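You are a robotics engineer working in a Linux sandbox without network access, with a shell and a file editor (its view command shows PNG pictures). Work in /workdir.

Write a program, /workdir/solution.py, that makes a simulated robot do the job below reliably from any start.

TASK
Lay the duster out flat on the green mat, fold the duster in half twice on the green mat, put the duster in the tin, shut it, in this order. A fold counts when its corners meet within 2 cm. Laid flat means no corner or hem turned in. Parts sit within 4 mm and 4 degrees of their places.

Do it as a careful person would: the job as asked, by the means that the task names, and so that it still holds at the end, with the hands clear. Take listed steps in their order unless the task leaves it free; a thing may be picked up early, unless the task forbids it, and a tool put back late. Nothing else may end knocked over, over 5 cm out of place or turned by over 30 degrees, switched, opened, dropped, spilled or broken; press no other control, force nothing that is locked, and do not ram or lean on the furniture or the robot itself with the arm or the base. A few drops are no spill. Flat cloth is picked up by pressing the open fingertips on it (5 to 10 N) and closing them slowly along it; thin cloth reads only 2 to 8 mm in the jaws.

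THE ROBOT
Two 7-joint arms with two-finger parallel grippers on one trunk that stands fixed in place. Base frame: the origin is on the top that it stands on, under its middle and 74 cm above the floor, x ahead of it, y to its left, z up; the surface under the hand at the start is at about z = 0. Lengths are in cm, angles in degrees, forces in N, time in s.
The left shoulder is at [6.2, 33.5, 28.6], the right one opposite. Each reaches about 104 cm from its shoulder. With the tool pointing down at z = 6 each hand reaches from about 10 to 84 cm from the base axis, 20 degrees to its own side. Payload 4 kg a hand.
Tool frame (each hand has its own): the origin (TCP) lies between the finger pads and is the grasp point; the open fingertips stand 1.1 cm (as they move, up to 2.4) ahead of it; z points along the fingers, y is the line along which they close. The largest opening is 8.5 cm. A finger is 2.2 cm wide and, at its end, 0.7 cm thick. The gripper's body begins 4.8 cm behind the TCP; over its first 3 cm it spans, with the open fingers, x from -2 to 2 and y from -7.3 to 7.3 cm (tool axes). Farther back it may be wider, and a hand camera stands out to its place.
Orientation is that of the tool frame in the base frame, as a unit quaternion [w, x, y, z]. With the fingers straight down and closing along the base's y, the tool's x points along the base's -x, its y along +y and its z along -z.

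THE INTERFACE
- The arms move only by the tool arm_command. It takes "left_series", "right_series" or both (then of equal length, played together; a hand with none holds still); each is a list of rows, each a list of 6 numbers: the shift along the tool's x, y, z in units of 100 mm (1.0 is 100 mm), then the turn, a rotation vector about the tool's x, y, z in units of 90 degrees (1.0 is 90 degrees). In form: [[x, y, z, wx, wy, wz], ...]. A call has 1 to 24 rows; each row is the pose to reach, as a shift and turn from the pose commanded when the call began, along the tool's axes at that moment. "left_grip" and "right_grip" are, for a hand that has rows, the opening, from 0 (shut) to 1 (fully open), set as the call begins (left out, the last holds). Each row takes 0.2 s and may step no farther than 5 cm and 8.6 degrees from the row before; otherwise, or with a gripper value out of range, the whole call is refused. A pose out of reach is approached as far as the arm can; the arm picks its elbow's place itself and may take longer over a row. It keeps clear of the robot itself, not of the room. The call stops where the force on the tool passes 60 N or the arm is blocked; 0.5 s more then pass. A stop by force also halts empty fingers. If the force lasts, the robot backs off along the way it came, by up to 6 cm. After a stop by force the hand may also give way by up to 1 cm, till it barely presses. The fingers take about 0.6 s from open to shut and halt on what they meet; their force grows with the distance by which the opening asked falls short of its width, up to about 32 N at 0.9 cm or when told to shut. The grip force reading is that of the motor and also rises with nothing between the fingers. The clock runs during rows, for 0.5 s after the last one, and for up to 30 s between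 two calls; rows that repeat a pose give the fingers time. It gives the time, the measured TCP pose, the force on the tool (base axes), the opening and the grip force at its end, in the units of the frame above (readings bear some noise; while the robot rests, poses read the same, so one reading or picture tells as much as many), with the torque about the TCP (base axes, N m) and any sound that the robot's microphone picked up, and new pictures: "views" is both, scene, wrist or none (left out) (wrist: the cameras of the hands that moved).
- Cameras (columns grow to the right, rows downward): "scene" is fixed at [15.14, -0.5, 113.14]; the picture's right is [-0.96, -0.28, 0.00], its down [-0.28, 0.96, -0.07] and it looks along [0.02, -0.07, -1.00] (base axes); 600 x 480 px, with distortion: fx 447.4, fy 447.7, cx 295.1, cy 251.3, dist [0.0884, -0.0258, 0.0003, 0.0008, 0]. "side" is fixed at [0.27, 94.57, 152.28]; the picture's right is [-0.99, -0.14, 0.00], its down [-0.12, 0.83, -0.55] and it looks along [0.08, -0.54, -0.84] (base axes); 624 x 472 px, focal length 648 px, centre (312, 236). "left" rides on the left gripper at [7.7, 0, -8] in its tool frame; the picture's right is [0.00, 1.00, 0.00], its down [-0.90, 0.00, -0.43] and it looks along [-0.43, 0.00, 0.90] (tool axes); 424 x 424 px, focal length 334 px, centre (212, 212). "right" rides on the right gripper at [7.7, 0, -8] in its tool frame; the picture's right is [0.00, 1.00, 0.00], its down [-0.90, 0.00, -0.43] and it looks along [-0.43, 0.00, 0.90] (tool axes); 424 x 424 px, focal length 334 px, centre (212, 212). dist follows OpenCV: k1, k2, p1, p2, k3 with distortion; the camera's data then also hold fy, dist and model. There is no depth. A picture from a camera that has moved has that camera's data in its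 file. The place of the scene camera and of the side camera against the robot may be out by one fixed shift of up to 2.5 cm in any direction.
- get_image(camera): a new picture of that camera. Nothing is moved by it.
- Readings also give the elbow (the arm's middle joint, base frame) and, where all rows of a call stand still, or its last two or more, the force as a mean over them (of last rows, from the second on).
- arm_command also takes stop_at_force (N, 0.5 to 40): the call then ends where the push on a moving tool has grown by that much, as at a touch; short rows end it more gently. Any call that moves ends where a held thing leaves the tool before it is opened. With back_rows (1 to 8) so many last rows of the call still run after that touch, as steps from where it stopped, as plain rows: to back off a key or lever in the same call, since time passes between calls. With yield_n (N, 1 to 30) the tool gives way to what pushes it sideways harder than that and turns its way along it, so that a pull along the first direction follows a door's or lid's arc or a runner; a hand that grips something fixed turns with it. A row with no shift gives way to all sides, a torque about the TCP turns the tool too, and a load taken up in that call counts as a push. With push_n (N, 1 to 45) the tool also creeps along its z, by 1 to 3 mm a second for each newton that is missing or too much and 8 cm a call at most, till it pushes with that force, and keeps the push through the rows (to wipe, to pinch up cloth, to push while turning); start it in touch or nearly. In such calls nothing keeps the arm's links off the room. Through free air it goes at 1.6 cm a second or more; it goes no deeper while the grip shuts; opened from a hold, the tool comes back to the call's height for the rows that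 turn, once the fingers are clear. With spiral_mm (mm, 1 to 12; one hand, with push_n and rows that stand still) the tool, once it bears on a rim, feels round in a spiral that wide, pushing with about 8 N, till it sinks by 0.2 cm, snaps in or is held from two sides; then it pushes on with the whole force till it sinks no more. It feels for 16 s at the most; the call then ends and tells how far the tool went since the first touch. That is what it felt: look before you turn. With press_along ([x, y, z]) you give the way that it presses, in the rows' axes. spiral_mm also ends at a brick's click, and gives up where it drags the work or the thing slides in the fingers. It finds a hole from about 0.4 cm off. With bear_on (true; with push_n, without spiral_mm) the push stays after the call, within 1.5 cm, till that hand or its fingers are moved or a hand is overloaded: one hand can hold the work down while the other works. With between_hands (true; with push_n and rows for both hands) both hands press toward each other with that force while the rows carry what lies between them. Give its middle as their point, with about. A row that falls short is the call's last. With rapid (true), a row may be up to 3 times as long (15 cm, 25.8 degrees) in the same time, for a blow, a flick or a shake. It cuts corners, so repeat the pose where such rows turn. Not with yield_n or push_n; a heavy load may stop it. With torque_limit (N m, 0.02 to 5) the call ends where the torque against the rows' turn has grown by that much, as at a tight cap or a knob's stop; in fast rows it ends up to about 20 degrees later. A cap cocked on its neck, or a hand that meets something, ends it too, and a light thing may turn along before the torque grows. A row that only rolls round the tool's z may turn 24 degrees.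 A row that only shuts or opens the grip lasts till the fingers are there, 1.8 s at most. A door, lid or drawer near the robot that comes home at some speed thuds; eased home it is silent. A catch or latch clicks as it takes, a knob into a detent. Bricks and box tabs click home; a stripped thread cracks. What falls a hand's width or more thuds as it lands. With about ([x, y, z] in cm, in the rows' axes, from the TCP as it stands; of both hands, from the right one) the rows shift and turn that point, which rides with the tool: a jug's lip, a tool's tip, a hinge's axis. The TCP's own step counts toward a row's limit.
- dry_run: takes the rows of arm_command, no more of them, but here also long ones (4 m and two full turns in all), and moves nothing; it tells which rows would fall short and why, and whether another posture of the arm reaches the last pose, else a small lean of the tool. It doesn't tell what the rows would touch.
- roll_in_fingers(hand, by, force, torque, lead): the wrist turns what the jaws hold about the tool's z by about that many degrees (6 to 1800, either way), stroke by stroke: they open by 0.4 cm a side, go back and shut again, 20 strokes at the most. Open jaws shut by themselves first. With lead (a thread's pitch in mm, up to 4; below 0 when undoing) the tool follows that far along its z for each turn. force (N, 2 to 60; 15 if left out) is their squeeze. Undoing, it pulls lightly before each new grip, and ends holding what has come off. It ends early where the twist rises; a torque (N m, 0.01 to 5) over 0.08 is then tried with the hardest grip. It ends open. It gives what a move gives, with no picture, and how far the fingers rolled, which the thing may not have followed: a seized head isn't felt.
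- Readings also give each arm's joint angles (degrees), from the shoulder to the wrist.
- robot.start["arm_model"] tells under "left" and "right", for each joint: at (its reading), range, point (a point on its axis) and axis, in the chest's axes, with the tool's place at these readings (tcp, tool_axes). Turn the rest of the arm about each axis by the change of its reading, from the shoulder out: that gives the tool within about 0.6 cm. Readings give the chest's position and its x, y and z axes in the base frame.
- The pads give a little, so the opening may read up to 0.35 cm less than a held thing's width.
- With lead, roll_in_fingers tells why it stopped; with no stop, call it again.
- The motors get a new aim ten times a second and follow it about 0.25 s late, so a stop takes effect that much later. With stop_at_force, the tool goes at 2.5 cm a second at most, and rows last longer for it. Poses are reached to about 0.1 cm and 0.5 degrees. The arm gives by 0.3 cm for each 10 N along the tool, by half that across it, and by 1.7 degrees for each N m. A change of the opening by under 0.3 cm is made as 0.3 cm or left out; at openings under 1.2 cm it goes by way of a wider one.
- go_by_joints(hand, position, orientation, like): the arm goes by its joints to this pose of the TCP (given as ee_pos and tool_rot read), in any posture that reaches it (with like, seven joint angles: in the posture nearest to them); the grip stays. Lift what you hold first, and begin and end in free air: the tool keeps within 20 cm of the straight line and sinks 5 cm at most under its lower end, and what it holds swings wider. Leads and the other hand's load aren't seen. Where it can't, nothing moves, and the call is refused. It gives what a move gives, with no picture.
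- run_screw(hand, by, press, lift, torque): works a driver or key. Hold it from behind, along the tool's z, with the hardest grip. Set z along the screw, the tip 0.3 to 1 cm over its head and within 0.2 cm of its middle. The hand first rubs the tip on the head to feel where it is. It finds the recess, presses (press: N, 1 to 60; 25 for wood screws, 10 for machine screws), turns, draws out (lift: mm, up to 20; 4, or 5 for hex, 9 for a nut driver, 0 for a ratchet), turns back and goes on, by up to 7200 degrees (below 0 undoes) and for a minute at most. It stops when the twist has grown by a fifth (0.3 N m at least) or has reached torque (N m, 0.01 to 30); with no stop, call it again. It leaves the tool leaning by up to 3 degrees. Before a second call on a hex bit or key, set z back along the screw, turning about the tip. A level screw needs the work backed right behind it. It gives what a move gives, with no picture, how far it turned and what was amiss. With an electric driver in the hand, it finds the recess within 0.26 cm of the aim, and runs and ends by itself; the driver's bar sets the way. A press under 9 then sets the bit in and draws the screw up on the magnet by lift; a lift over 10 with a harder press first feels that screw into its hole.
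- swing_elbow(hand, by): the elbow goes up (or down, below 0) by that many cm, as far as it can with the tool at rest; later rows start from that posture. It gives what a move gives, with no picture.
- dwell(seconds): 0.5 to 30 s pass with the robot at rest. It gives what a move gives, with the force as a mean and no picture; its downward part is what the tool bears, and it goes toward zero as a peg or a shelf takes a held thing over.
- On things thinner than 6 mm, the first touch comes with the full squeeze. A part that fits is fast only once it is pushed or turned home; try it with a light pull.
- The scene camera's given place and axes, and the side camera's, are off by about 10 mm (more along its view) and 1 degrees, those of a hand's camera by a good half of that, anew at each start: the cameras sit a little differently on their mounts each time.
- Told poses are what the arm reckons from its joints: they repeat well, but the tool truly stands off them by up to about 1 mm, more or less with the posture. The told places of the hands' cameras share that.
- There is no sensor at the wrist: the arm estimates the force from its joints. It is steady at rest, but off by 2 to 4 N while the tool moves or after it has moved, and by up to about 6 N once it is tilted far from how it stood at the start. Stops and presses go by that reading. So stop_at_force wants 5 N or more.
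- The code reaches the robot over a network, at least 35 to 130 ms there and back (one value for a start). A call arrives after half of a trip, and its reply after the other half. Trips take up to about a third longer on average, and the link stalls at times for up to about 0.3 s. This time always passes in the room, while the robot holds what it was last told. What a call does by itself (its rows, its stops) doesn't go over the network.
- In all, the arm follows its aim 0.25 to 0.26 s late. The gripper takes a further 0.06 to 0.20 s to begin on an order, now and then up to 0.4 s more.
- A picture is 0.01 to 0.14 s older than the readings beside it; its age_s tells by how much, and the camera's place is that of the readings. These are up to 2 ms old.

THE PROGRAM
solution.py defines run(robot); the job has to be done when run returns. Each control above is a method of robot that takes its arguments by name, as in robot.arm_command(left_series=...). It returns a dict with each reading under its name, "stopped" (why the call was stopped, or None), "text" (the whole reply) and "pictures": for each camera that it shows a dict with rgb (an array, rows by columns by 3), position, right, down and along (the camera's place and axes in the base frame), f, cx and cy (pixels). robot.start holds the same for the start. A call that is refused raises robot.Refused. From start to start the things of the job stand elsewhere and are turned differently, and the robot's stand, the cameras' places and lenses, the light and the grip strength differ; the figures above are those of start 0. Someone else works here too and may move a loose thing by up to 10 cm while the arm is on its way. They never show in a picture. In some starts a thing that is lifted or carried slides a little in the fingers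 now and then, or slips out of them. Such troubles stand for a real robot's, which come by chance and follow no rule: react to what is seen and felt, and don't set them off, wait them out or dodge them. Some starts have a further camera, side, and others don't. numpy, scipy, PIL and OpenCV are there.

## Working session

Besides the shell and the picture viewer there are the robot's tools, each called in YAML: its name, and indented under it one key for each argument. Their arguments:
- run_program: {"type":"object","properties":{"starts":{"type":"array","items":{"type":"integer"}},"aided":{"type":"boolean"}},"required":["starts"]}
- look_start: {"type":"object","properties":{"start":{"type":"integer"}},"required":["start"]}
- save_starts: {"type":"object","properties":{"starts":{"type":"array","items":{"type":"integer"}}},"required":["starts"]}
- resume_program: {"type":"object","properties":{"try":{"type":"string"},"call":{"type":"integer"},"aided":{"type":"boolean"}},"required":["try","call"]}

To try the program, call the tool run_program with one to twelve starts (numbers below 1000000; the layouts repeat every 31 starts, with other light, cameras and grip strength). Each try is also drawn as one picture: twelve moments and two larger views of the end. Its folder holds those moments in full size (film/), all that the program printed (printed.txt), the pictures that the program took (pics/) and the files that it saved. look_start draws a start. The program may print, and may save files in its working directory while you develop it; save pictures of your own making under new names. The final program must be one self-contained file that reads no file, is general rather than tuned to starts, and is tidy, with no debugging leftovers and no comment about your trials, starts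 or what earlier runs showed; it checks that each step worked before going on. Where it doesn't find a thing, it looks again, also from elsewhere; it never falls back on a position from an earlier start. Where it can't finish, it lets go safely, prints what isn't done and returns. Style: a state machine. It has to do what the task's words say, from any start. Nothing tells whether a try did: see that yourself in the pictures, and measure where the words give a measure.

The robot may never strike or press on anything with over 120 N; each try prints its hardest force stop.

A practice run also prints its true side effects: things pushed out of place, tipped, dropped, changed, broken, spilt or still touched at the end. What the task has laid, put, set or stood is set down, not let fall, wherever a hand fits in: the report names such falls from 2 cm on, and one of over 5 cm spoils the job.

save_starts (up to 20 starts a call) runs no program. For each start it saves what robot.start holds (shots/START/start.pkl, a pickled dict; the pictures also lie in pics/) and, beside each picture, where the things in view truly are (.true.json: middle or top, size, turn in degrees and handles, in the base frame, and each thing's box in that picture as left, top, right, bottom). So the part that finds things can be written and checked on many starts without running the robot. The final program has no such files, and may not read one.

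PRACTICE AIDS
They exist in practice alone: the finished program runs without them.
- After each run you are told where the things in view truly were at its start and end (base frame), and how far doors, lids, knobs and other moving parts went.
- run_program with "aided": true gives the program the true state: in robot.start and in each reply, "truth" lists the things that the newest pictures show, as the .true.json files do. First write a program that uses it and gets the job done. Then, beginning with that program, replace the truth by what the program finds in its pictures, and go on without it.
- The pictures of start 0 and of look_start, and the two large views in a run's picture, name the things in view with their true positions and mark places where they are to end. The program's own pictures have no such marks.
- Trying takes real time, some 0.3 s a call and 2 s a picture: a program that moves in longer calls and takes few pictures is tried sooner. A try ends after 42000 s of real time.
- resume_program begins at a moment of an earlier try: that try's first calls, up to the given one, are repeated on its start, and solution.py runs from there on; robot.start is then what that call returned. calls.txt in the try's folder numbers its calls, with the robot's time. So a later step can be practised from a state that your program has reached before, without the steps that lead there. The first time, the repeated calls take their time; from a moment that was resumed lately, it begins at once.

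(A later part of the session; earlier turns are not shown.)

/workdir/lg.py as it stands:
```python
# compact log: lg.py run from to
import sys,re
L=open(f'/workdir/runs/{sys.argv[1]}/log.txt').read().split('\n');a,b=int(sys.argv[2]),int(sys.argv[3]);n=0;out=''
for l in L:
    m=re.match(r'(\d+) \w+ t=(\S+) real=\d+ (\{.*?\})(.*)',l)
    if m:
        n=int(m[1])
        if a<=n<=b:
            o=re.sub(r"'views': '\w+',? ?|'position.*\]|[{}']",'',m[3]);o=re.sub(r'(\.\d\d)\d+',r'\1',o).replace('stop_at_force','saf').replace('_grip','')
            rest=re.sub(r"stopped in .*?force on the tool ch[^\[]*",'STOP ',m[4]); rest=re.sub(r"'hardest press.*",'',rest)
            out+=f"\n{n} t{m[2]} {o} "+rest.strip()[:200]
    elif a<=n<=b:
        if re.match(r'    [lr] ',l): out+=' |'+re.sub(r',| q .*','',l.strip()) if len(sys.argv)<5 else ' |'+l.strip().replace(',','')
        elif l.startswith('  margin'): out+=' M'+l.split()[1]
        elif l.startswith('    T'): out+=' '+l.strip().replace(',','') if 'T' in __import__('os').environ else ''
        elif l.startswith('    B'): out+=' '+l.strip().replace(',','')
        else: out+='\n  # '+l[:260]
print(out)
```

```bash
cd /workdir; diff dev_038/hands.py dev/hands.py | head -150; sed -n '/def bear_on/,/def glide/p' dev_038/arms.py; grep -n "take_packet" -A14 dev_038/tin.py | head -60; cat dev/s11.py; cat dev/x3.py; cat dev/spy.py
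```

```text
6,8c6,9
< # turned from the inward direction, how far along that ridge they are set off, and the width that they read with
< # all layers between them. Two fingers on the cloth gather its top layer alone; a finger beside it gathers all.
< Pinch = namedtuple("Pinch", "depth opening push askew aside layers", defaults=[0, 0.0, 0.0])
---
> # turned from the inward direction, and how far along that ridge they are set off. Two fingers on the cloth gather
> # its top layer alone; to gather all, one stands on the mat beside it, lower by the layers' thickness. The hand may be
> # turned by up to the leeway where it lacks room.
> Pinch = namedtuple("Pinch", "depth opening push askew aside layers leeway", defaults=[0, 0.0, 0.0, 24])
11,14c12,15
< AT_CORNER = Pinch(1.7, 4.0, 7.0, 45, 3.7)
< AT_CREASE = Pinch(1.1, 3.6, 7.5, 90, 0.0, 0.05)
< AT_PACKET = Pinch(1.7, 5.2, 10.0, 90, 0.0, 0.4)
< PRESSING = Pinch(4.0, 0.6, 5.0)
---
> AT_CORNER = Pinch(1.7, 4.0, 7.0, 45, 3.7, leeway=10)
> AT_CREASE = Pinch(1.1, 3.6, 7.5, 90, 0.0, 0.25)
> AT_PACKET = Pinch(1.7, 5.7, 15.0, 90, 0.0, 0.6)
> PRESSING = Pinch(4.0, 0.6, 5.0, leeway=66)
16,20c17,27
< # The tilt that sets the finger beside the cloth down on the mat.
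< PIN_TILT = 6.0
< # How far the hand that takes an edge by its faces reaches in, its opening, its tilt and its lean along the edge.
< SCOOP_DEPTH, SCOOP_OPENING, SCOOP_TILT, SCOOP_LEAN = 3.0, 6.0, -45.0, 13.0
< SCOOP_BACK, SCOOP_IN = 2.0, 0.24
---
> # The hand that takes an edge by its faces: how far it reaches in, its opening, its tilt about the edge, its lean along
> # it, and its roll while it goes in under the raised corner.
> SCOOP_DEPTH, SCOOP_OPENING, SCOOP_TILT, SCOOP_LEAN, SCOOP_ROLL = 3.5, 7.0, -45.0, 15.0, 32.0
> # How far from the crease it goes in, where it closes to a slot that combs the layers out, and where it grips them.
> SCOOP_ENTRY, COMB_START, COMB_END, COMB_SLOT = 4.8, 6.8, 10.0, 0.42
> # The hand that raises the corner: how far from the crease it pinches, and how it turns and leans to make way.
> RAISE_ASIDE, RAISE_TURN, RAISE_LEAN = 0.9, -25.0, np.array([34.0, -14.0])
> # Its distance from the edge and from the crease, its height, and the share of that turn and lean.
> RAISE_PATH = ((2.8, 1.1, 2.5, 0.3), (3.3, 1.5, 4.3, 0.65), (4.0, 2.0, 6.0, 1))
> LOWER_PATH = ((3.3, 1.6, 4.6, 1), (2.8, 1.1, 2.6, 1))
> LEAVE_PATH = ((5, 0.5, 5.5, 1), (9, -1, 12, 0.7))
23c30
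< def edge_on(place, z, inward, opening, tilt):
---
> def edge_on(place, z, inward, opening, tilt, roll=0.0):
25,27c32,34
<     along = unit(inward - 90)
<     rot = Rot.from_rotvec(np.r_[-tilt * along, 0], degrees=True) * Rot.from_rotvec(np.r_[SCOOP_LEAN * unit(inward), 0], degrees=True)
<     side, across, body = rot.apply([np.r_[along, 0], np.r_[unit(inward), 0], [0, 0, 1]])
---
>     along, way = np.r_[unit(inward - 90), 0], np.r_[unit(inward), 0]
>     turns = Rot.from_rotvec([-tilt * along, SCOOP_LEAN * way, roll * UP[:3]], degrees=True)
>     side, across, body = (turns[0] * turns[1] * turns[2]).apply([along, way, UP[:3]])
31,32c38,39
<     p[3] = nearest(heading(lean_matrix(p[None])[0].T @ side), inward - 90)
<     return p
---
>     p[3] = heading(lean_matrix(p[None])[0].T @ side)
>     return unwound("right", p)
49c56
<         twists = (0, -10, 10) if pinch.aside else (0, -12, 12, -24, 24)
---
>         twists = np.linspace(-pinch.leeway, pinch.leeway, 5 if pinch.leeway > 10 else 3)
54c61
<         cost = (twist / 24)**2 + (lean / 14)**2 + (pinch.aside > 0) * (np.minimum(lean, 0) / 6)**2
---
>         cost = (twist / max(pinch.leeway, 24))**2 + (lean / 14)**2 + (pinch.aside > 0) * (np.minimum(lean, 0) / 6)**2
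91,93c98
<             deeper = p + pose(0.3 * attempt * unit(tip.inward), 0, 0)
<             held = self.arms.pinch(hand, deeper, pinch.opening, pinch.push + attempt, tip.inward if pinch.layers else None)
<             if held and (self.arms.width(hand) > pinch.layers or attempt == 2):
---
>             if self.arms.pinch(hand, p, pinch.opening, pinch.push + attempt):
95,96c100,101
<             self.arms.hold([hand], 2, grip={hand: pinch.opening})
<             self.arms.move({hand: [p + UP, p + pose(-2 * unit(tip.inward), 1, 0), p + 6 * UP]}, step=1.5)
---
>             self.back_off(hand, p, tip.inward, pinch.opening)
>             p, pinch = p + pose(0.8 * unit(tip.inward), 0, 0), pinch._replace(opening=pinch.opening + 0.5)
99,102c104,105
<     def scoop(self, outline, edge, inward, height):
<         """Takes all layers at an edge by their faces: the left hand raises the corner beside it for the right."""
<         def reaching(depth, z=1.15, opening=SCOOP_OPENING, tilt=SCOOP_TILT):
<             return edge_on(edge + depth * way, z, inward, opening, tilt)
---
>     def take_layers(self, hand, inside, inward, pinch, outline, thick=0.0):
>         """Pinches all layers at a fold, which lies straight outward from a place inside the outline.
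104c107,144
<         def close(*widths):
---
>         The first two pinches are kept only if they are at least so thick.
>         """
>         def upon(seen):
>             spot = seen.rim_toward(inside, inward + 180) + pinch.depth * unit(inward)
>             tilt = np.degrees(pinch.layers / (pinch.opening + FINGER))
>             return unwound(hand, pose(spot, 0.5, inward - 90, tilt, inward + 180))
> 
>         p = upon(outline)
>         for attempt in range(4):
>             close = self.hover(hand, p, pinch.opening)
>             if attempt == 0:
>                 self.compare(close, outline)
>             p = upon(close) if close.area > 20 else p
>             least = max(0.7 * pinch.layers - 0.13, thick * (attempt < 2))
>             if self.arms.pinch(hand, p, pinch.opening, pinch.push, inward) and self.arms.width(hand) > least:
>                 return
>             self.back_off(hand, p, inward, pinch.opening)
>             pinch = pinch._replace(depth=pinch.depth + 0.1, opening=pinch.opening + 0.2)
>         raise Trouble("the duster does not come into the fingers")
> 
>     def back_off(self, hand, p, inward, opening):
>         """Lets go after a pinch at pose p, stroking outward what it has pushed in."""
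>         self.arms.hold([hand], 2, grip={hand: opening})
>         self.arms.move({hand: [p + UP, p + pose(-2 * unit(inward), 1, 0), p + 6 * UP]}, step=1.5)
> 
>     def scoop(self, outline, shape):
>         """Takes all layers at a shape's near edge by their faces; gives the place on that edge where it holds them.
> 
>         The left hand raises the crease's corner. The right goes in beneath it and slides along under the edge.
>         """
>         def reaching(aside, depth=SCOOP_DEPTH, z=1.3, opening=SCOOP_OPENING, tilt=SCOOP_TILT, roll=0):
>             return edge_on(corner + depth * way + aside * side, z, shape.yaw, opening, tilt, roll)
> 
>         def raising(path):
>             return [np.r_[corner + depth * way + aside * side, z, yaw + share * RAISE_TURN, share * RAISE_LEAN @ shape.axes()]
>                     for depth, aside, z, share in path]
> 
>         def close(aside, *widths):
106c146
<                 arms.play({"right": np.tile(reaching(SCOOP_DEPTH, opening=max(width, 0.3)), (3, 1))}, grip={"right": width})
---
>                 arms.play({"right": np.tile(reaching(aside, opening=max(width, 0.3)), (3, 1))}, grip={"right": width})
108,118c148,159
<         arms, way, side = self.arms, unit(inward), unit(inward - 90)
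<         crease = Tip(outline.rim_toward(edge + SCOOP_BACK * way, inward - 90), inward + 90, 0)
<         arms.travel("right", reaching(-10, 7, tilt=-25), grip={"right": SCOOP_OPENING})
<         p = np.r_[crease.place - AT_CREASE.depth * side, 0.6, inward, 12 * way + PIN_TILT * side]
<         self.take("left", p, crease, AT_CREASE, outline)
<         p, shift = arms.where("left"), height * (SCOOP_IN * way - 0.2 * side)
<         low, half, high = (p + np.r_[s**2 * shift, s * (height - p[2]), 0, lean * (8 * way + 16 * side)]
<                            for s, lean in ((0.3, 0.5), (0.65, 1), (1, 1)))
<         self.make_sure(arms.move({"left": [low, half, high]}, step=1.0, turn=4), "left")
<         under = (arms.move({"right": [reaching(-5, 2.5), reaching(-1.5)]}, step=2.0, stop_at_force=15)
<                  and arms.move({"right": reaching(SCOOP_DEPTH)}, step=1.0, stop_at_force=15))
---
>         arms, (way, side) = self.arms, shape.axes()
>         corner = outline.rim_toward(shape.at(0, COMB_END - FOLDED / 2), shape.yaw + 180) - COMB_END * side
>         entry = [reaching(SCOOP_ENTRY, depth, z, tilt=tilt, roll=SCOOP_ROLL)
>                  for depth, z, tilt in ((-13, 9, -12), (-4, 2.5, -38), (-1.5, 1.3, SCOOP_TILT), (SCOOP_DEPTH, 1.3, SCOOP_TILT))]
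>         arms.travel("right", entry[0], grip={"right": SCOOP_OPENING})
>         self.take_layers("left", corner + 6 * way + RAISE_ASIDE * side, shape.yaw, AT_CREASE, outline)
>         yaw, aside = arms.where("left")[3], COMB_END
>         self.make_sure(arms.move({"left": raising(RAISE_PATH)}, step=1.0, turn=4), "left")
>         under = (arms.move({"right": entry[1:3]}, step=2.0, stop_at_force=15)
    def bear_on(self, hand, p, opening, push):
        """Sets the fingertips on what lies at pose p; gives the force reading that stands for no push."""
        self.move({hand: [p + 4 * UP, p + UP]}, step=2.5, grip={hand: opening})
        zero = np.clip(self.force(hand)[2], -1, 4)
        self.touch(hand, p - 1.6 * UP)
        self.press(hand, [self.where(hand)] * 2, zero + push)
        return zero

    def pinch(self, hand, p, opening, push, inward=None):
        """Presses the open fingertips down at pose p and closes them along what they stand on.

        If inward is given, the finger on that side pins all layers and the other pushes their edges up to it.
        """
        def close(width, force, shift):
            self.press(hand, [self.where(hand) + pose(shift, 0, 0)] * 3, zero + force, grip={hand: width})

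        zero, across, stages = self.bear_on(hand, p, opening, push), np.zeros(2), 1
        if inward is not None:
            across, stages = unit(inward), round((opening - 1.4) / 0.7)
            close(opening, push, PIN_LEAD * across)
        for width in np.linspace(opening, 1.4, stages + 1)[1:]:
            close(width, push, across * (opening - 1.4) / stages / 2)
        close(0.5, 4, 0.3 * across)
        close(0, 3, 0.15 * unit(p[3]))
        self.hold([hand], 1)
        self.move({hand: self.where(hand) + 0.6 * UP})
        return self.holds(hand)

    def glide(self, routes, fixed_end=True, step=3.5, **options):
49:def take_packet(hands, outline, packet):
50-    """Pinches the folded duster at the middle of its second fold; gives how much of it that takes up."""
51-    tip = Tip(outline.rim_toward(packet.centre, packet.yaw), packet.yaw + 180, 0)
52-    p = pose(tip.place + AT_PACKET.depth * unit(tip.inward), 0.5, packet.yaw + 90, PIN_TILT, packet.yaw)
53-    hands.scene.park("left")
54-    hands.take("right", p, tip, AT_PACKET, outline)
55-    return AT_PACKET.depth + AT_PACKET.opening / 2
56-
57-
58-def stow_packet(hands, outline, packet):
59-    """Lifts the folded duster by its second fold and draws it into the tin."""
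60-    def route(way):
61-        end = tin.centre + last * unit(way)
62-        return [pose(end - before * unit(way), z, way + 90, lean, way) for before, z, lean in STOW_PATH]
63-
--
65:    last = min(FOLDED / 2 + 0.7 - take_packet(hands, outline, packet), 4.2)
66-    p = arms.where(hand)
67-    hands.carry({hand: [pose(p[:2] - back * unit(packet.yaw), z, p[3]) + [0, 0, 0, 0, *(share * p[4:])]
68-                        for back, z, share in ((1, 5, 0.7), (3, 11, 0.3), (3, 19, 0))]})
69-    scene.mind(scene.lid)
70-    scene.duster = tin.centre
71-    way = min(nearest(tin.yaw + np.arange(0, 360, 90), packet.yaw),
72-              key=lambda way: ((way - packet.yaw) / 120)**2 + max(3 - room_for(hand, route(way), arms.boxes).min(), 0))
73-    for _ in range(3):
74-        way, aim = nearest(tin.yaw, way, 90), tin.centre
75-        hands.carry({hand: pose(aim - 4 * unit(way), 19, way + 90)})
76-        if scene.follow(tin, [hands.eyes.snap(hand)]) > 0.2 and dist(tin.centre, aim) < 2:
77-            break
78-    way = nearest(tin.yaw, way, 90)
79-    hands.carry({hand: route(way)[:2]})

VARIANT={186:'A',187:'A',192:'A',201:'A',217:'C',218:'C',223:'C',208:'C',248:'B',249:'B',254:'B',239:'B'}
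LIMIT.update(t=900,real=3500)
_untuck=Spreader.untuck; DONE=[]
def untuck(self,outline):
    v=VARIANT.get(startno(),os.environ.get('U','C')); note('>> untuck',v,len(DONE)); DONE.append(1)
    spot=outline.inset(self.scene.mat.yaw+55,3.3); inward=heading(outline.centre-spot)
    if v=='A' and len(DONE)==1:
        self.tug(outline,Tip(spot-3*unit(inward),inward,0),5*unit(inward),depth=2.4); return
    if v=='B':
        mat=self.scene.mat; tip=Tip(spot-3*unit(inward),inward,0)
        hand,p,_=self.hands.nearer_hand(tip,ON_TOP,[(mat.at(*DRAG_PATH[-1][0]),nearest(mat.yaw-97-tip.inward,0))],'left')
        self.scene.park(OTHER[hand]); self.hands.take(hand,p,tip,ON_TOP,outline)
        start=self.arms.where(hand); route,place,facing=[start+UP*4],start[:2],inward
        for spot,z in DRAG_PATH[1:]:
            spot=mat.at(*spot); facing=nearest(heading(place-spot),facing); yaw=start[3]+facing-inward
            route.append(pose(spot,9,yaw+roll_excess(hand,spot,yaw))); place=spot
        self.hands.carry({hand:route+[route[-1]+pose(b*unit(facing),z,0) for b,z in((2,-2.6),(5,-5.6),(7.5,-7.8))]})
        self.arms.hold([hand],2,grip={hand:3.0}); self.hands.lift(hand); self.scene.duster=mat.at(11,0); JOB.drags+=1; return
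    _untuck(self,outline)
Spreader.untuck=untuck
_begin=begin
def begin(robot):
    global JOB
    JOB=_begin(robot); return JOB
_take_packet=take_packet
def take_packet(hands,outline,packet):
    note('>> S0'); return _take_packet(hands,outline,packet)
watch(None,'straighten_strip',True); watch(Spreader,'rub_out',True)
_p2=Arms.play
def play2(self,rows,*a,**k):
    if LIMIT.get('look')==2 and VIEWS and not a and 'views' not in k and list(rows)==['right'] and rows['right'][-1][2]<8 and 'push_n' not in k: k['views']='wrist'
    return _p2(self,rows,*a,**k)
Arms.play=play2
def looking(name,level):
    f=getattr(Job,name)
    def g(self):
        LIMIT['look']=level; note('>> V aside',9.0,'layers',FLIP_SHORT)
        try: return f(self)
        finally: LIMIT['look']=0
    setattr(Job,name,g)
looking('fold_twice',2); looking('stow',1)
_so=Job.start_over
def start_over(self):
    print('START OVER')
    if self.arms.reading['time']>450: raise Enough
    return _so(self)
Job.start_over=start_over
if os.environ.get('V')=='2':
    def run(robot):
        job=begin(robot); job.find_things(); job.make_room(); job.scene.duster=np.array([24,15.]); job.fold_twice(); job.scene.duster=np.array([24,22.])
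        job.robot._r.poly=Rect((24.7,22),0,14.2).corners(); job.put_back(); job.stow()
if os.environ.get('V')=='3':
    def run(robot):
        job=begin(robot); job.find_things(); job.make_room(); job.spreader.untuck(job.scene.find_duster()); job.untucks=1; job.spread()

import os, sys, traceback, builtins
ROBOT=None; VIEWS=not os.environ.get('V')
def startno(): return int(os.getcwd().split('start')[-1])
def note(*a): ROBOT.note(*a)
def print(*a): builtins.print(*a); note('PRINT',*a)
def fmt(v):
    if isinstance(v,Rect): return f'R({v.centre.round(2).tolist()} {v.yaw:.1f} {v.size.round(1).tolist()} t{v.top:.1f})'
    if isinstance(v,Tip): return f'Tip({v.place.round(1).tolist()} {v.inward:.0f} q{v.quality:.2f})'
    if isinstance(v,Outline): return f'Outline(a{v.area/784:.3f} open{v.open.mean() if len(v.open) else 0:.2f} {fmt(v.tips)})'
    if isinstance(v,Pair): return f'Pair(c{v.cost:.1f} along{v.along:.0f} {fmt(v.tips)} {fmt(v.poses)})'
    if isinstance(v,np.ndarray): return str(v.round(1).tolist())
    if isinstance(v,(list,tuple)): return '['+' '.join(fmt(x) for x in v)+']'
    if isinstance(v,dict): return '{'+' '.join(f'{k}:{fmt(x)}' for k,x in v.items())+'}'
    if isinstance(v,(float,np.floating)): return f'{v:.2f}'
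    if isinstance(v,(str,int,bool,np.bool_,type(None))): return str(v)
    return '.'
def watch(owner,name,before=False):
    f=globals()[name] if owner is None else getattr(owner,name)
    def g(*a,**k):
        if before: note('>>',name,fmt([x for x in a if not isinstance(x,Outline)]))
        r=f(*a,**k)
        if not before: note('==',name,fmt([x for x in a if not isinstance(x,Outline)]),'->',fmt(r))
        return r
    if owner is None: globals()[name]=g
    else: setattr(owner,name,staticmethod(g) if isinstance(owner.__dict__[name],staticmethod) else g)
_play=Arms.play
def play(self,rows,*a,**k):
    m=self.margin(rows)
    if len(m)>6 or m.min()<1: self.robot.note('  margin',m.min().round(1),'at',m.argmin(),'of',len(m),{h:np.round(r[-1]).tolist() for h,r in rows.items()})
    if m.min()<0.5 and os.environ.get('V'):
        for i in range(len(m)):
            if m[i]<0.5: builtins.print(self.robot.n+1,i,m[i].round(1),[(h[0],rows[h][i].round().astype(int).tolist(),float(clearance(h,rows[h][i],self.boxes).round(1)[0]),int(joint_margin(h,rows[h][i])[0])) for h in rows])
    if (len(rows)==2 or LIMIT.get('look') and self.holds(next(iter(rows)))) and not a and 'views' not in k and 'push_n' not in k and VIEWS: k['views']='both'
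    return _play(self,rows,*a,**k)
Arms.play=play
def dump(job,state):
    sc=job.scene
    _pk.dump(dict(state=state,gains=job.eyes.gains,fixes=job.eyes.fixes,shut=job.arms.shut,duster=sc.duster,
        rects={k:getattr(sc,k) and vars(getattr(sc,k)) for k in('mat','tin','lid')},
        home=job.tin_home and vars(job.tin_home),job={k:v for k,v in vars(job).items() if isinstance(v,(int,bool))}),open(f'state{job.robot.n:03d}.pk','wb'))
def load(job,path):
    d=_pk.load(open(path,'rb')); sc=job.scene
    job.eyes.gains,job.eyes.fixes,job.arms.shut,sc.duster=d['gains'],d['fixes'],d['shut'],d['duster']
    for k,v in d['rects'].items(): setattr(sc,k,v and Rect(**v))
    vars(job).update(d['job']); job.tin_home=d['home'] and Rect(**d['home']); sc.mind(sc.tin,sc.lid); dump(job,d['state']); return d['state']
class Enough(BaseException): pass
LIMIT=dict(t=900,real=4500)
def staged(name):
    f=getattr(Job,name)
    def g(self):
        if self.arms.reading['time']-self.robot.start['time']>LIMIT['t'] or _tm.time()-self.robot.t0>LIMIT['real']: raise Enough
        note('STATE',name,'after call',self.robot.n,'t',self.arms.reading['time']); dump(self,name)
        if os.environ.get('V'): builtins.print('STATE',name,self.robot.n,self.arms.reading['time'])
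        return f(self)
    setattr(Job,name,g)
for _n in LEFT_TO_DO: staged(_n)
for _o,_n in ((Outline,'misfit'),(Outline,'flaws'),(Outline,'differs'),(Scene,'follow'),(Scene,'find_duster'),(Spreader,'plan_lay'),(Hands,'hover'),(Arms,'pinch'),
              (None,'free_place'),(None,'lies_in_tin'),(None,'put_lid_on'),(Scene,'find_knob'),(None,'knob_in'),(None,'resting_place')): watch(_o,_n)
for _o,_n in ((Spreader,'drag'),(Spreader,'lay'),(Spreader,'tug'),(Spreader,'smooth'),(Spreader,'place'),(Spreader,'trail'),(Pair,'take'),(Pair,'stretch'),(Pair,'release'),(Hands,'take'),(Hands,'scoop'),(None,'move_tin'),(None,'take_lid_off'),(Job,'let_go')): watch(_o,_n,True)
def begin(robot):
    global ROBOT
    ROBOT=Spy(robot); return Job(ROBOT)
def guarded(f,*a):
    try: f(*a)
    except Enough: print('ENOUGH')
    except Exception: print(traceback.format_exc())
def run(robot): guarded(begin(robot).run)


import pickle as _pk, time as _tm
class Spy:
    def __init__(s,r):
        s._r=r; s.start=r.start; s.Refused=r.Refused; s.n=0; s.t0=_tm.time(); s.f=open('log.txt','w'); s.truth={}; s._keep(r.start)
    def note(s,*a): s.f.write(' '.join(map(str,a))+'\n'); s.f.flush()
    def _keep(s,r):
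        for t in r.get('truth',[]) or []: s.truth[t['name']]=t if 'centre' in t else s.truth.get(t['name'],t)
        if r.get('pictures'):
            d=dict(r); d['pictures']={c:dict(p,rgb=cv2.imencode('.png',p['rgb'])[1]) for c,p in r['pictures'].items()}
            _pk.dump(d,open(f'r{s.n:03d}.pkl','wb'))
            for t in r.get('truth',[]) or []:
                if t['name'][:3]=='tin' and 'centre' in t: s.note('    B',t['name'],t['centre'],t['yaw'],t['tilt'])
                if t['name']=='duster': s.note('    T',t['own_corners'],'top',t['top_z'],'open',t['lies_open'],{k:v for k,v in t.items() if k not in('name','own_corners','top_z','lies_open','corners','box','centre')} or '')
    def __getattr__(s,name):
        def f(**k):
            s.n+=1
            try: r=getattr(s._r,name)(**k)
            except s.Refused as e: s.note(s.n,name,'REFUSED',e); raise
            o={a:b for a,b in k.items() if not a.endswith('series') and a not in('press_along','orientation','like') and b!='none'}
            s.note(s.n,name[:4],f"t={r.get('time')} real={_tm.time()-s.t0:.0f}",o,(r.get('stopped') or '')[:110], r['text'][:300] if name=='dry_run' else [l for l in r['text'].split('\n') if 'reach' in l or not l.startswith(('time','left','right','chest')) and 'stopped' not in l] or '')
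            for h in HANDS:
                if (h+'_series' in k or k.get('hand')==h) and h+'_ee_pos' in r:
                    s.note('   ',h[0],r[h+'_ee_pos'],'F',r[h+'_wrist_force'],*(('M',r[h+'_wrist_torque']) if 'push_n' in k else ()),'w',r[h+'_grip_width'],r[h+'_finger_force'],'q',[round(x) for x in r[h+'_joint angles']],'e',[round(x) for x in r[h+'_elbow']])
            s._keep(r)
            return r
        return f
```

```bash
cd /workdir; cat t36.py; python3 t36.py 038 039 040 041 043 044 045 046 2>&1 | head -90
```

```text
# packet pinch: parameters, widths, corner spread before and after
import sys,glob,re,ast,numpy as np
np.set_printoptions(precision=1,suppress=True,floatmode='fixed',sign=' ',linewidth=200)
for r in sys.argv[1:]:
  for d in sorted(glob.glob(f'runs/{r}_start*'),key=lambda s:int(s.split('start')[-1])):
    try: L=open(d+'/log.txt').read().split('\n')
    except: continue
    st=None; D0=D1=None; ws=[]; par=None; hang=None; seq=[]; order=None; pend=False; done=False; S=''
    for l in L:
        if l.startswith('STATE'):
            if st=='stow' and par: done=True
            st=l.split()[1]; pend=True
        if done and st!='check_tin': break
        if l.startswith('>> S'): S=l[3:5]
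        m=re.match(r'(\d+) \w+ t=',l)
        if m: push='push_n' in l
        if l.startswith('    r [') and st=='stow':
            p=np.array(ast.literal_eval(l[6:l.index(']')+1])); w=float(l.split(' w ')[1].split()[0]); F=ast.literal_eval(l[l.index('F [')+2:].split(']')[0]+']')
            if push and hang is None: seq.append((w,F[1],p[1],p[2]))
        if l.startswith('== pinch') and st=='stow' and 'right' in l:
            m=re.match(r'== pinch \[\. right (\[.*?\]) (\S+) (\S+)',l); P0=ast.literal_eval(m[1]); par=f'o{m[2][:3]} p{m[3][:4]} tilt{np.hypot(*P0[4:]):.1f}'; ws.append(w); sq=seq; seq=[]
        if l.startswith('    T'):
            T=np.array(ast.literal_eval(l[6:l.index(' top')])); D=np.linalg.norm(T[:,None]-T,axis=-1).max()
            if st=='stow' and D0 is None: D0=D; T0=T
            if st=='stow' and par and p[2]>18 and hang is None: hang=(T[:,2]-p[2]).min(); wh=w
            if st in('stow','check_tin') and hang and p[2]<6 or st=='check_tin': D1=D; T1=T
    if par and D1 and hang:
        M=lambda T:np.linalg.norm(T[:,None,:2]-T[:,:2],axis=-1)
        print(d[5:8],d[14:].ljust(3),S,par,'w',ws,wh,'hang%.1f'%hang,'D %.1f -> %.1f'%(D0,D1),'chg %.1f'%abs(M(T1)-M(T0)).max(),' '.join(f'{a:.1f}({b:.0f})' for a,b,c,z in sq[:-1]))
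038 0   S1 o6.2 p10.0 tilt6.0 w [0.96] 0.92 hang-12.9 D 4.3 -> 2.3 chg 1.9 6.4(-4) 6.4(-8) 5.7(-9) 5.0(-8) 4.3(-10) 3.4(-9) 2.8(-11) 2.2(-9) 1.6(-7) 1.2(-5)
038 3   S0 o5.2 p10.0 tilt6.0 w [1.04] 1.04 hang-14.0 D 1.6 -> 1.5 chg 0.5 5.3(-1) 5.4(-4) 4.6(-6) 3.8(-6) 2.9(-7) 1.9(-3) 1.4(-7) 1.1(-3)
038 7   S0 o5.2 p10.0 tilt6.0 w [0.97] 0.97 hang-13.9 D 1.6 -> 2.5 chg 1.1 5.3(1) 5.3(-2) 4.5(-7) 3.6(-8) 2.9(-5) 1.9(-1) 1.5(-3) 1.1(0)
038 8   S0 o5.2 p10.0 tilt6.0 w [1.04] 1.04 hang-13.5 D 2.5 -> 2.7 chg 1.1 5.3(-2) 5.3(-6) 4.6(-8) 3.7(-9) 3.0(-10) 2.1(-7) 1.4(-8) 1.1(-7)
038 12  S0 o5.2 p10.0 tilt6.0 w [0.95] 0.68 hang-14.1 D 1.9 -> 2.7 chg 0.9 5.3(-3) 5.3(-6) 4.5(-7) 3.8(-7) 2.9(-8) 1.9(-4) 1.3(-5) 1.1(-4)
038 14  S1 o6.2 p10.0 tilt6.0 w [0.59] 0.59 hang-12.4 D 1.3 -> 1.2 chg 0.7 6.4(-4) 6.4(-8) 5.8(-12) 5.0(-10) 4.2(-11) 3.3(-11) 2.7(-10) 1.9(-7) 1.4(-7) 0.7(-6)
039 0   S0 o5.2 p10.0 tilt5.8 w [0.72] 0.68 hang-13.6 D 2.4 -> 2.5 chg 0.3 5.3(-3) 4.6(-11) 3.8(-8) 2.9(-8) 2.2(-4) 1.4(-7) 1.0(-4)
039 6   S0 o5.2 p10.0 tilt5.8 w [1.09] 1.09 hang-13.0 D 2.3 -> 1.6 chg 1.0 5.3(-4) 4.5(-7) 3.7(-3) 2.8(-5) 1.9(-1) 1.4(-4) 1.1(-2)
039 8   S0 o5.2 p10.0 tilt5.8 w [0.65] 0.61 hang-13.4 D 2.1 -> 3.4 chg 2.4 5.3(-4) 4.6(-11) 3.7(-12) 2.8(-10) 2.0(-6) 1.3(-6) 0.7(-7)
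039 10  S0 o5.2 p10.0 tilt5.8 w [0.68] 0.65 hang-13.5 D 2.7 -> 3.2 chg 0.5 5.3(-4) 4.6(-7) 3.6(-7) 2.7(-8) 2.0(-3) 1.2(-4) 0.8(-6)
039 12  S0 o5.2 p10.0 tilt5.8 w [0.6] 0.6 hang-13.6 D 2.3 -> 2.5 chg 0.3 5.3(-4) 4.5(-8) 3.8(-8) 2.9(-9) 1.9(-1) 1.3(-4) 0.7(-2)
039 26  S0 o5.2 p10.0 tilt5.8 w [0.59] 0.59 hang-13.2 D 3.9 -> 4.6 chg 2.1 5.3(-3) 4.6(-10) 3.6(-8) 2.7(-6) 2.1(-3) 1.2(-2) 0.6(-1)
040 125 S0 o5.2 p10.0 tilt5.8 w [1.0] 1.0 hang-21.0 D 3.0 -> 17.0 chg 16.1 5.3(-2) 4.7(-9) 3.8(-8) 3.0(-10) 2.2(-6) 1.5(-5) 1.0(-5)
040 126 S1 o6.2 p10.0 tilt5.0 w [0.47] 0.47 hang-14.8 D 2.4 -> 2.5 chg 1.9 6.3(-1) 5.8(-6) 5.0(-8) 4.1(-6) 3.5(-6) 2.8(-3) 2.0(-1) 1.4(-2) 0.5(0)
040 128 S0 o5.2 p10.0 tilt5.8 w [0.6] 0.6 hang-15.1 D 1.8 -> 2.6 chg 1.2 5.3(-2) 4.6(-10) 3.7(-8) 2.6(-5) 2.0(-5) 1.1(-5) 0.6(1)
040 129 S1 o6.2 p10.0 tilt5.0 w [0.81] 0.64 hang-12.6 D 2.2 -> 2.4 chg 0.5 6.3(-2) 5.8(-9) 5.1(-8) 4.2(-8) 3.3(-7) 2.7(-3) 2.0(-2) 1.4(-3) 1.0(-3)
040 135 S0 o5.2 p10.0 tilt5.8 w [1.09] 1.09 hang-14.8 D 2.2 -> 2.6 chg 0.6 5.3(-0) 4.7(-9) 3.8(-8) 2.9(-8) 2.1(-4) 1.4(-6) 1.1(-3)
040 140 S0 o5.8 p10.0 tilt5.3 w [0.36, 0.4] 0.4 hang-12.7 D 2.9 -> 2.4 chg 1.2 5.9(-4) 5.2(-8) 4.5(-8) 3.4(-8) 2.8(-2) 1.8(-4) 1.3(-5) 0.4(-3)
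040 141 S1 o6.2 p10.0 tilt5.0 w [0.78] 0.78 hang-14.1 D 2.1 -> 3.2 chg 2.1 6.4(-3) 5.8(-10) 5.1(-12) 4.4(-11) 3.6(-8) 2.7(-5) 2.0(-5) 1.5(-7) 0.8(-6)
040 143 S0 o5.2 p10.0 tilt5.8 w [0.56] 0.56 hang-14.5 D 2.7 -> 3.0 chg 1.0 5.3(-2) 4.7(-7) 3.9(-9) 3.1(-8) 2.2(-6) 1.5(-4) 0.7(-2)
040 144 S1 o6.2 p10.0 tilt5.0 w [0.52] 0.52 hang-12.3 D 3.1 -> 3.0 chg 0.3 6.3(-3) 5.8(-9) 5.0(-10) 4.3(-11) 3.4(-10) 2.9(-9) 2.2(-4) 1.4(-4) 0.9(-4)
040 145 S0 o5.8 p10.0 tilt5.3 w [0.36, 0.53] 0.53 hang-11.3 D 2.5 -> 11.9 chg 10.8 5.9(-2) 5.3(-9) 4.5(-11) 3.6(-10) 2.6(-7) 2.0(-6) 1.4(-7) 0.8(-5)
040 146 S1 o6.2 p10.0 tilt5.0 w [1.15] 1.21 hang-13.9 D 2.0 -> 2.3 chg 0.4 6.3(-4) 5.7(-10) 5.0(-6) 4.1(-8) 3.2(-5) 2.6(-5) 1.8(-5) 1.5(-6) 1.2(-5)
044 155 S0 o5.7 p10.0 tilt5.4 w [0.76] 0.72 hang-14.1 D 2.2 -> 1.4 chg 1.5 5.8(-4) 5.1(-9) 4.3(-7) 3.3(-5) 2.8(-5) 2.0(-3) 1.5(-4) 1.0(-4)
044 157 S0 o5.7 p10.0 tilt5.4 w [0.33] 0.33 hang-12.3 D 1.2 -> 2.6 chg 1.7 5.8(-2) 5.1(-8) 4.4(-8) 3.7(-6) 2.8(-5) 2.1(-5) 1.4(-2) 0.6(-3)
044 158 S1 o5.7 p15.0 tilt5.4 w [0.97] 0.97 hang-14.5 D 1.3 -> 1.5 chg 0.4 5.8(-3) 5.2(-14) 4.5(-13) 3.7(-14) 2.9(-11) 2.0(-8) 1.5(-7) 1.2(-7)
044 160 S1 o5.7 p15.0 tilt5.4 w [1.05] 1.05 hang-14.2 D 1.0 -> 1.4 chg 0.6 5.9(-2) 5.3(-10) 4.6(-10) 3.8(-8) 3.0(-9) 2.2(-5) 1.6(-6) 1.1(-3)
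044 161 S0 o5.7 p10.0 tilt5.4 w [0.43] 0.4 hang-11.7 D 2.3 -> 3.3 chg 2.7 5.8(-2) 5.3(-12) 4.3(-9) 3.4(-8) 2.7(-5) 2.0(-2) 1.2(-4) 0.5(-4)
044 162 S0 o5.7 p10.0 tilt5.4 w [0.72] 0.72 hang-13.6 D 2.1 -> 2.1 chg 1.5 5.8(-1) 5.1(-7) 4.3(-6) 3.5(-8) 2.7(-2) 1.8(-6) 1.4(-5) 0.8(-4)
044 163 S1 o5.7 p15.0 tilt5.4 w [0.36] 0.36 hang-14.5 D 1.4 -> 1.3 chg 0.5 5.8(-3) 5.3(-12) 4.4(-10) 3.5(-8) 2.6(-7) 2.0(-5) 1.2(-6) 0.4(-3)
044 165 S1 o5.7 p15.0 tilt5.4 w [1.03] 1.03 hang-13.8 D 1.1 -> 1.3 chg 0.9 5.9(-4) 5.2(-13) 4.5(-15) 3.8(-14) 2.9(-6) 2.0(-7) 1.5(-9) 1.1(-7)
044 167 S0 o5.7 p10.0 tilt5.4 w [0.8] 0.76 hang-14.0 D 3.3 -> 2.6 chg 0.9 5.8(-3) 5.1(-9) 4.2(-7) 3.4(-6) 2.7(-6) 2.0(-4) 1.4(-2) 0.8(-3)
044 169 S0 o5.7 p10.0 tilt5.4 w [0.43] 0.41 hang-12.5 D 1.4 -> 2.9 chg 1.7 5.8(-2) 5.2(-7) 4.5(-8) 3.3(-1) 3.0(1) 1.8(-0) 1.2(-2) 0.6(-1)
044 173 S1 o5.7 p15.0 tilt5.4 w [0.48] 0.48 hang-12.6 D 1.7 -> 2.5 chg 2.2 5.8(-3) 5.3(-11) 4.5(-6) 3.7(-12) 3.0(-6) 2.1(-6) 1.6(-6) 1.3(-1)
044 181 S1 o5.7 p15.0 tilt5.4 w [0.61] 0.61 hang-13.4 D 4.0 -> 3.4 chg 1.8 5.9(-4) 5.3(-12) 4.6(-11) 3.8(-11) 3.0(-12) 2.2(-5) 1.6(-6) 0.8(-5)
045 157  o5.0 p12.0 tilt6.0 w [0.41] 0.37 hang-18.7 D 1.1 -> 5.4 chg 4.5 5.1(-5) 4.4(-10) 3.8(-10) 3.0(-8) 2.1(-6) 1.4(-4) 0.9(-1)
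045 158  o5.0 p12.0 tilt6.1 w [0.53] 0.53 hang-19.1 D 2.0 -> 3.8 chg 1.9 5.2(-7) 4.4(-12) 3.7(-12) 2.8(-9) 2.0(-5) 1.3(-7) 0.5(-2)
045 160  o4.0 p12.0 tilt7.3 w [0.48] 0.48 hang-19.1 D 1.4 -> 1.9 chg 1.7 4.1(-3) 3.5(-7) 2.9(-6) 2.1(-4) 1.2(-4) 0.5(1)
045 161  o4.4 p12.0 tilt6.7 w [0.14, 0.14, 0.4] 0.32 hang-18.3 D 0.8 -> 4.1 chg 3.5 4.5(-5) 3.7(-10) 3.0(-8) 2.1(-6) 1.2(-4) 0.4(-3)
045 162  o5.0 p12.0 tilt6.1 w [0.36] 0.36 hang-18.6 D 4.4 -> 9.2 chg 6.2 5.1(-1) 4.4(-9) 3.6(-3) 2.6(-2) 1.9(-2) 1.2(-3) 0.7(-0)
045 163  o5.0 p12.0 tilt6.1 w [0.63] 0.63 hang-16.6 D 3.9 -> 7.1 chg 4.2 5.0(0) 4.3(-4) 3.6(-1) 2.7(-2) 2.0(-4) 1.2(-4) 0.7(-2)
045 165  o4.0 p12.0 tilt7.4 w [0.48] 0.48 hang-18.7 D 1.2 -> 1.2 chg 0.7 4.1(-2) 3.5(-6) 2.8(-6) 2.0(-5) 1.3(-3) 0.5(-0)
045 167  o4.0 p12.0 tilt7.4 w [0.52] 0.52 hang-18.9 D 1.2 -> 3.3 chg 2.1 4.0(-5) 3.5(-10) 2.8(-10) 2.1(-10) 1.2(-4) 0.5(-0)
045 169  o5.0 p12.0 tilt6.0 w [0.43] 0.43 hang-18.3 D 2.5 -> 3.9 chg 2.6 5.1(-3) 4.5(-6) 3.7(-7) 2.6(-5) 2.0(-2) 1.3(-1) 0.4(0)
045 181  o4.0 p12.0 tilt7.3 w [0.37] 0.31 hang-19.7 D 0.9 -> 2.2 chg 2.1 4.1(-5) 3.6(-9) 2.9(-9) 2.1(-5) 1.5(-2) 0.6(1)
046 192 S0 o5.9 p15.0 tilt5.2 w [0.41, 0.67] 0.67 hang-11.2 D 2.0 -> 3.4 chg 2.7 5.9(-3) 5.4(-10) 4.6(-13) 3.9(-10) 3.0(-9) 2.3(-7) 1.6(-6) 0.7(-3)
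046 254 S0 o5.9 p15.0 tilt5.2 w [0.53, 0.84] 0.84 hang-12.3 D 1.8 -> 2.8 chg 1.3 6.0(-3) 5.5(-12) 4.8(-13) 3.5(-0) 3.0(-6) 2.2(-1) 1.5(-4) 0.8(-4)
```

```bash
cd /workdir; grep -n "PIN_LEAD" dev_03*/*.py dev_04*/*.py | head; python3 lg.py 038_start3 0 2000 2>/dev/null | grep -n "STATE stow" ; grep -n "STATE stow" -A60 runs/038_start3/log.txt | cut -c1-200 | grep -v "^.*  B " | head -70
```

```text
dev_038/arms.py:9:PIN_LEAD = 0.25
dev_038/arms.py:149:            close(opening, push, PIN_LEAD * across)
244:  # STATE stow after call 173 t 384.3 M14.4
642:STATE stow after call 173 t 384.3
643-  margin 14.4 at 9 of 10 {'right': [26.0, 18.0, 36.0, 105.0, 5.0, -19.0]}
644-174 arm_ t=387.9 real=2535 {'right_grip': 1.0}  
645-    r [25.71, 17.17, 37.89] F [-0.9, 1.9, -0.7] w 8.52 0.1 q [61, 20, 1, 72, -15, 74, 47] e [14, -21, 68]
646-175 arm_ t=388.8 real=2538 {'views': 'wrist'}  
647-    r [25.71, 17.1, 37.9] F [-0.8, 1.9, -0.7] w 8.52 0.0 q [61, 20, 1, 72, -15, 74, 47] e [13, -21, 68]
648-    T [[19.0, 28.0, 0.9], [18.0, 29.2, 1.2], [17.8, 29.0, 0.7], [18.1, 29.2, 0.3]] top 1.9 open 0.26 
651-== find_duster [.] -> Outline(a0.250 open1.00 [Tip([31.3, 15.0] 133 q0.77) Tip([31.9, 28.7] -137 q0.97) Tip([17.9, 29.5] -47 q0.92) Tip([17.1, 15.5] 42 q0.79)])
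652-== misfit [R([24.53, 22.16] 177.0 [14.1, 14.1] t0.0)] -> [0.38 0.05]
653->> S0
654->> take [. right [24.3, 16.9, 0.5, -3.0, -0.3, -6.0] Tip([24.2, 15.2] 87 q0.00) [1.70 5.20 10.00 90 0.00 0.40]]
655-  margin 9.4 at 14 of 16 {'right': [19.0, 17.0, 12.0, -3.0, -0.0, -6.0]}
656-176 arm_ t=392.7 real=2547 {'right_grip': 0.611764705882353}  
657-    r [19.19, 16.95, 13.85] F [0.1, 1.9, 0.0] w 5.2 0.0 q [90, 35, 24, 94, -20, 49, -61] e [7, -9, 63]
658-177 arm_ t=393.5 real=2550 {'views': 'wrist'}  
659-    r [19.27, 16.98, 13.79] F [0.0, 2.2, 0.2] w 5.2 0.1 q [90, 35, 24, 94, -20, 49, -61] e [7, -9, 63]
660-    T [[19.0, 28.0, 0.9], [18.0, 29.2, 1.2], [17.8, 29.0, 0.7], [18.1, 29.2, 0.3]] top 1.9 open 0.26 
663-== hover [. right [24.3, 16.9, 0.5, -3.0, -0.3, -6.0] 5.20] -> Outline(a0.173 open0.48 [Tip([16.7, 15.4] 43 q0.70)])
664-== differs [] -> False
665-178 arm_ t=395.5 real=2554 {'views': 'wrist', 'right_grip': 0.611764705882353}  
666-    r [24.24, 16.74, 3.78] F [-0.5, 0.7, -0.6] w 5.2 0.0 q [81, 46, 19, 96, -26, 38, -50] e [12, -3, 58]
667-    T [[19.0, 28.0, 0.9], [18.0, 29.2, 1.2], [17.8, 29.0, 0.7], [18.1, 29.2, 0.3]] top 1.9 open 0.26 
670-179 arm_ t=397.1 real=2564 {'views': 'wrist', 'stop_at_force': 5} stopped in row 5 (right hand): the force on the tool changed by as much as was asked; the commanded pose now l 
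671-    r [24.21, 16.73, 2.57] F [-0.5, 0.8, 1.5] w 5.24 0.4 q [80, 47, 19, 96, -27, 36, -49] e [12, -3, 57]
672-    T [[19.0, 28.0, 0.9], [18.0, 29.2, 1.2], [17.8, 29.0, 0.7], [18.1, 29.2, 0.3]] top 1.9 open 0.26 
675-180 arm_ t=398.1 real=2569 {'push_n': 9.4}  
676-    r [24.22, 16.77, 2.55] F [-1.6, -0.9, 9.1] M [-0.38, 0.09, 0.06] w 5.28 2.0 q [80, 47, 19, 96, -27, 37, -50] e [12, -3, 57]
677-181 arm_ t=399.3 real=2573 {'right_grip': 0.611764705882353, 'push_n': 9.4}  
678-    r [24.23, 16.81, 2.52] F [-2.1, -3.8, 10.1] M [-0.45, 0.16, -0.01] w 5.36 4.0 q [80, 47, 19, 95, -27, 37, -50] e [12, -2, 57]
679-182 arm_ t=400.5 real=2581 {'right_grip': np.float64(0.5223529411764707), 'push_n': 9.4}  
680-    r [24.33, 16.98, 2.57] F [-1.0, -6.5, 9.1] M [-0.38, 0.07, -0.13] w 4.6 4.9 q [81, 47, 20, 94, -26, 38, -50] e [12, -2, 57]
681-183 arm_ t=401.7 real=2595 {'right_grip': np.float64(0.4329411764705883), 'push_n': 9.4}  
682-    r [24.39, 17.44, 2.7] F [-1.0, -6.5, 9.0] M [-0.22, 0.06, -0.12] w 3.8 3.9 q [81, 48, 19, 94, -26, 38, -50] e [12, -2, 57]
683-184 arm_ t=402.9 real=2609 {'right_grip': np.float64(0.34352941176470586), 'push_n': 9.4}  
684-    r [24.43, 17.92, 2.73] F [-1.4, -6.8, 9.6] M [-0.13, 0.01, 0.06] w 2.88 2.7 q [81, 48, 19, 93, -26, 38, -51] e [12, -2, 57]
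685-185 arm_ t=404.1 real=2627 {'right_grip': np.float64(0.25411764705882356), 'push_n': 9.4}  
686-    r [24.48, 18.49, 2.74] F [-0.1, -3.4, 8.5] M [0.16, 0.07, 0.07] w 1.92 1.5 q [81, 48, 19, 92, -26, 38, -51] e [12, -2, 57]
687-186 arm_ t=405.3 real=2644 {'right_grip': np.float64(0.16470588235294117), 'push_n': 9.4}  
688-    r [24.49, 18.69, 2.8] F [-0.2, -7.0, 9.9] M [0.14, 0.09, 0.08] w 1.36 6.9 q [81, 48, 20, 92, -26, 39, -51] e [12, -2, 56]
689-187 arm_ t=407.0 real=2674 {'right_grip': 0.058823529411764705, 'push_n': 3.4}  
690-    r [24.48, 19.05, 2.83] F [0.6, -3.3, 3.3] M [0.14, 0.04, 0.04] w 1.08 22.9 q [81, 49, 20, 91, -26, 40, -52] e [12, -2, 56]
691-188 arm_ t=408.2 real=2693 {'right_grip': 0.0, 'push_n': 2.4}  
692-    r [24.51, 19.08, 2.83] F [-0.8, -3.0, 2.5] M [0.14, 0.06, 0.01] w 1.04 22.3 q [81, 49, 19, 90, -26, 40, -51] e [12, -2, 56]
693-189 arm_ t=409.0 real=2706 {'views': 'wrist'}  
694-    r [24.51, 19.08, 2.83] F [-0.8, -3.1, 2.5] w 1.04 22.1 q [81, 49, 19, 90, -26, 40, -51] e [12, -2, 56]
695-    T [[18.8, 28.7, 0.9], [18.2, 29.9, 1.0], [17.9, 29.6, 0.6], [18.1, 29.2, 0.3]] top 2.8 open 0.22 
698-190 arm_ t=409.8 real=2717 {'views': 'wrist'}  
699-    r [24.54, 19.19, 3.28] F [-0.9, 0.3, -1.3] w 1.04 21.3 q [81, 48, 20, 90, -26, 40, -52] e [12, -2, 56]
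700-    T [[18.8, 28.9, 0.8], [18.2, 30.0, 0.9], [18.0, 29.8, 0.6], [18.1, 29.2, 0.3]] top 3.0 open 0.22 
```

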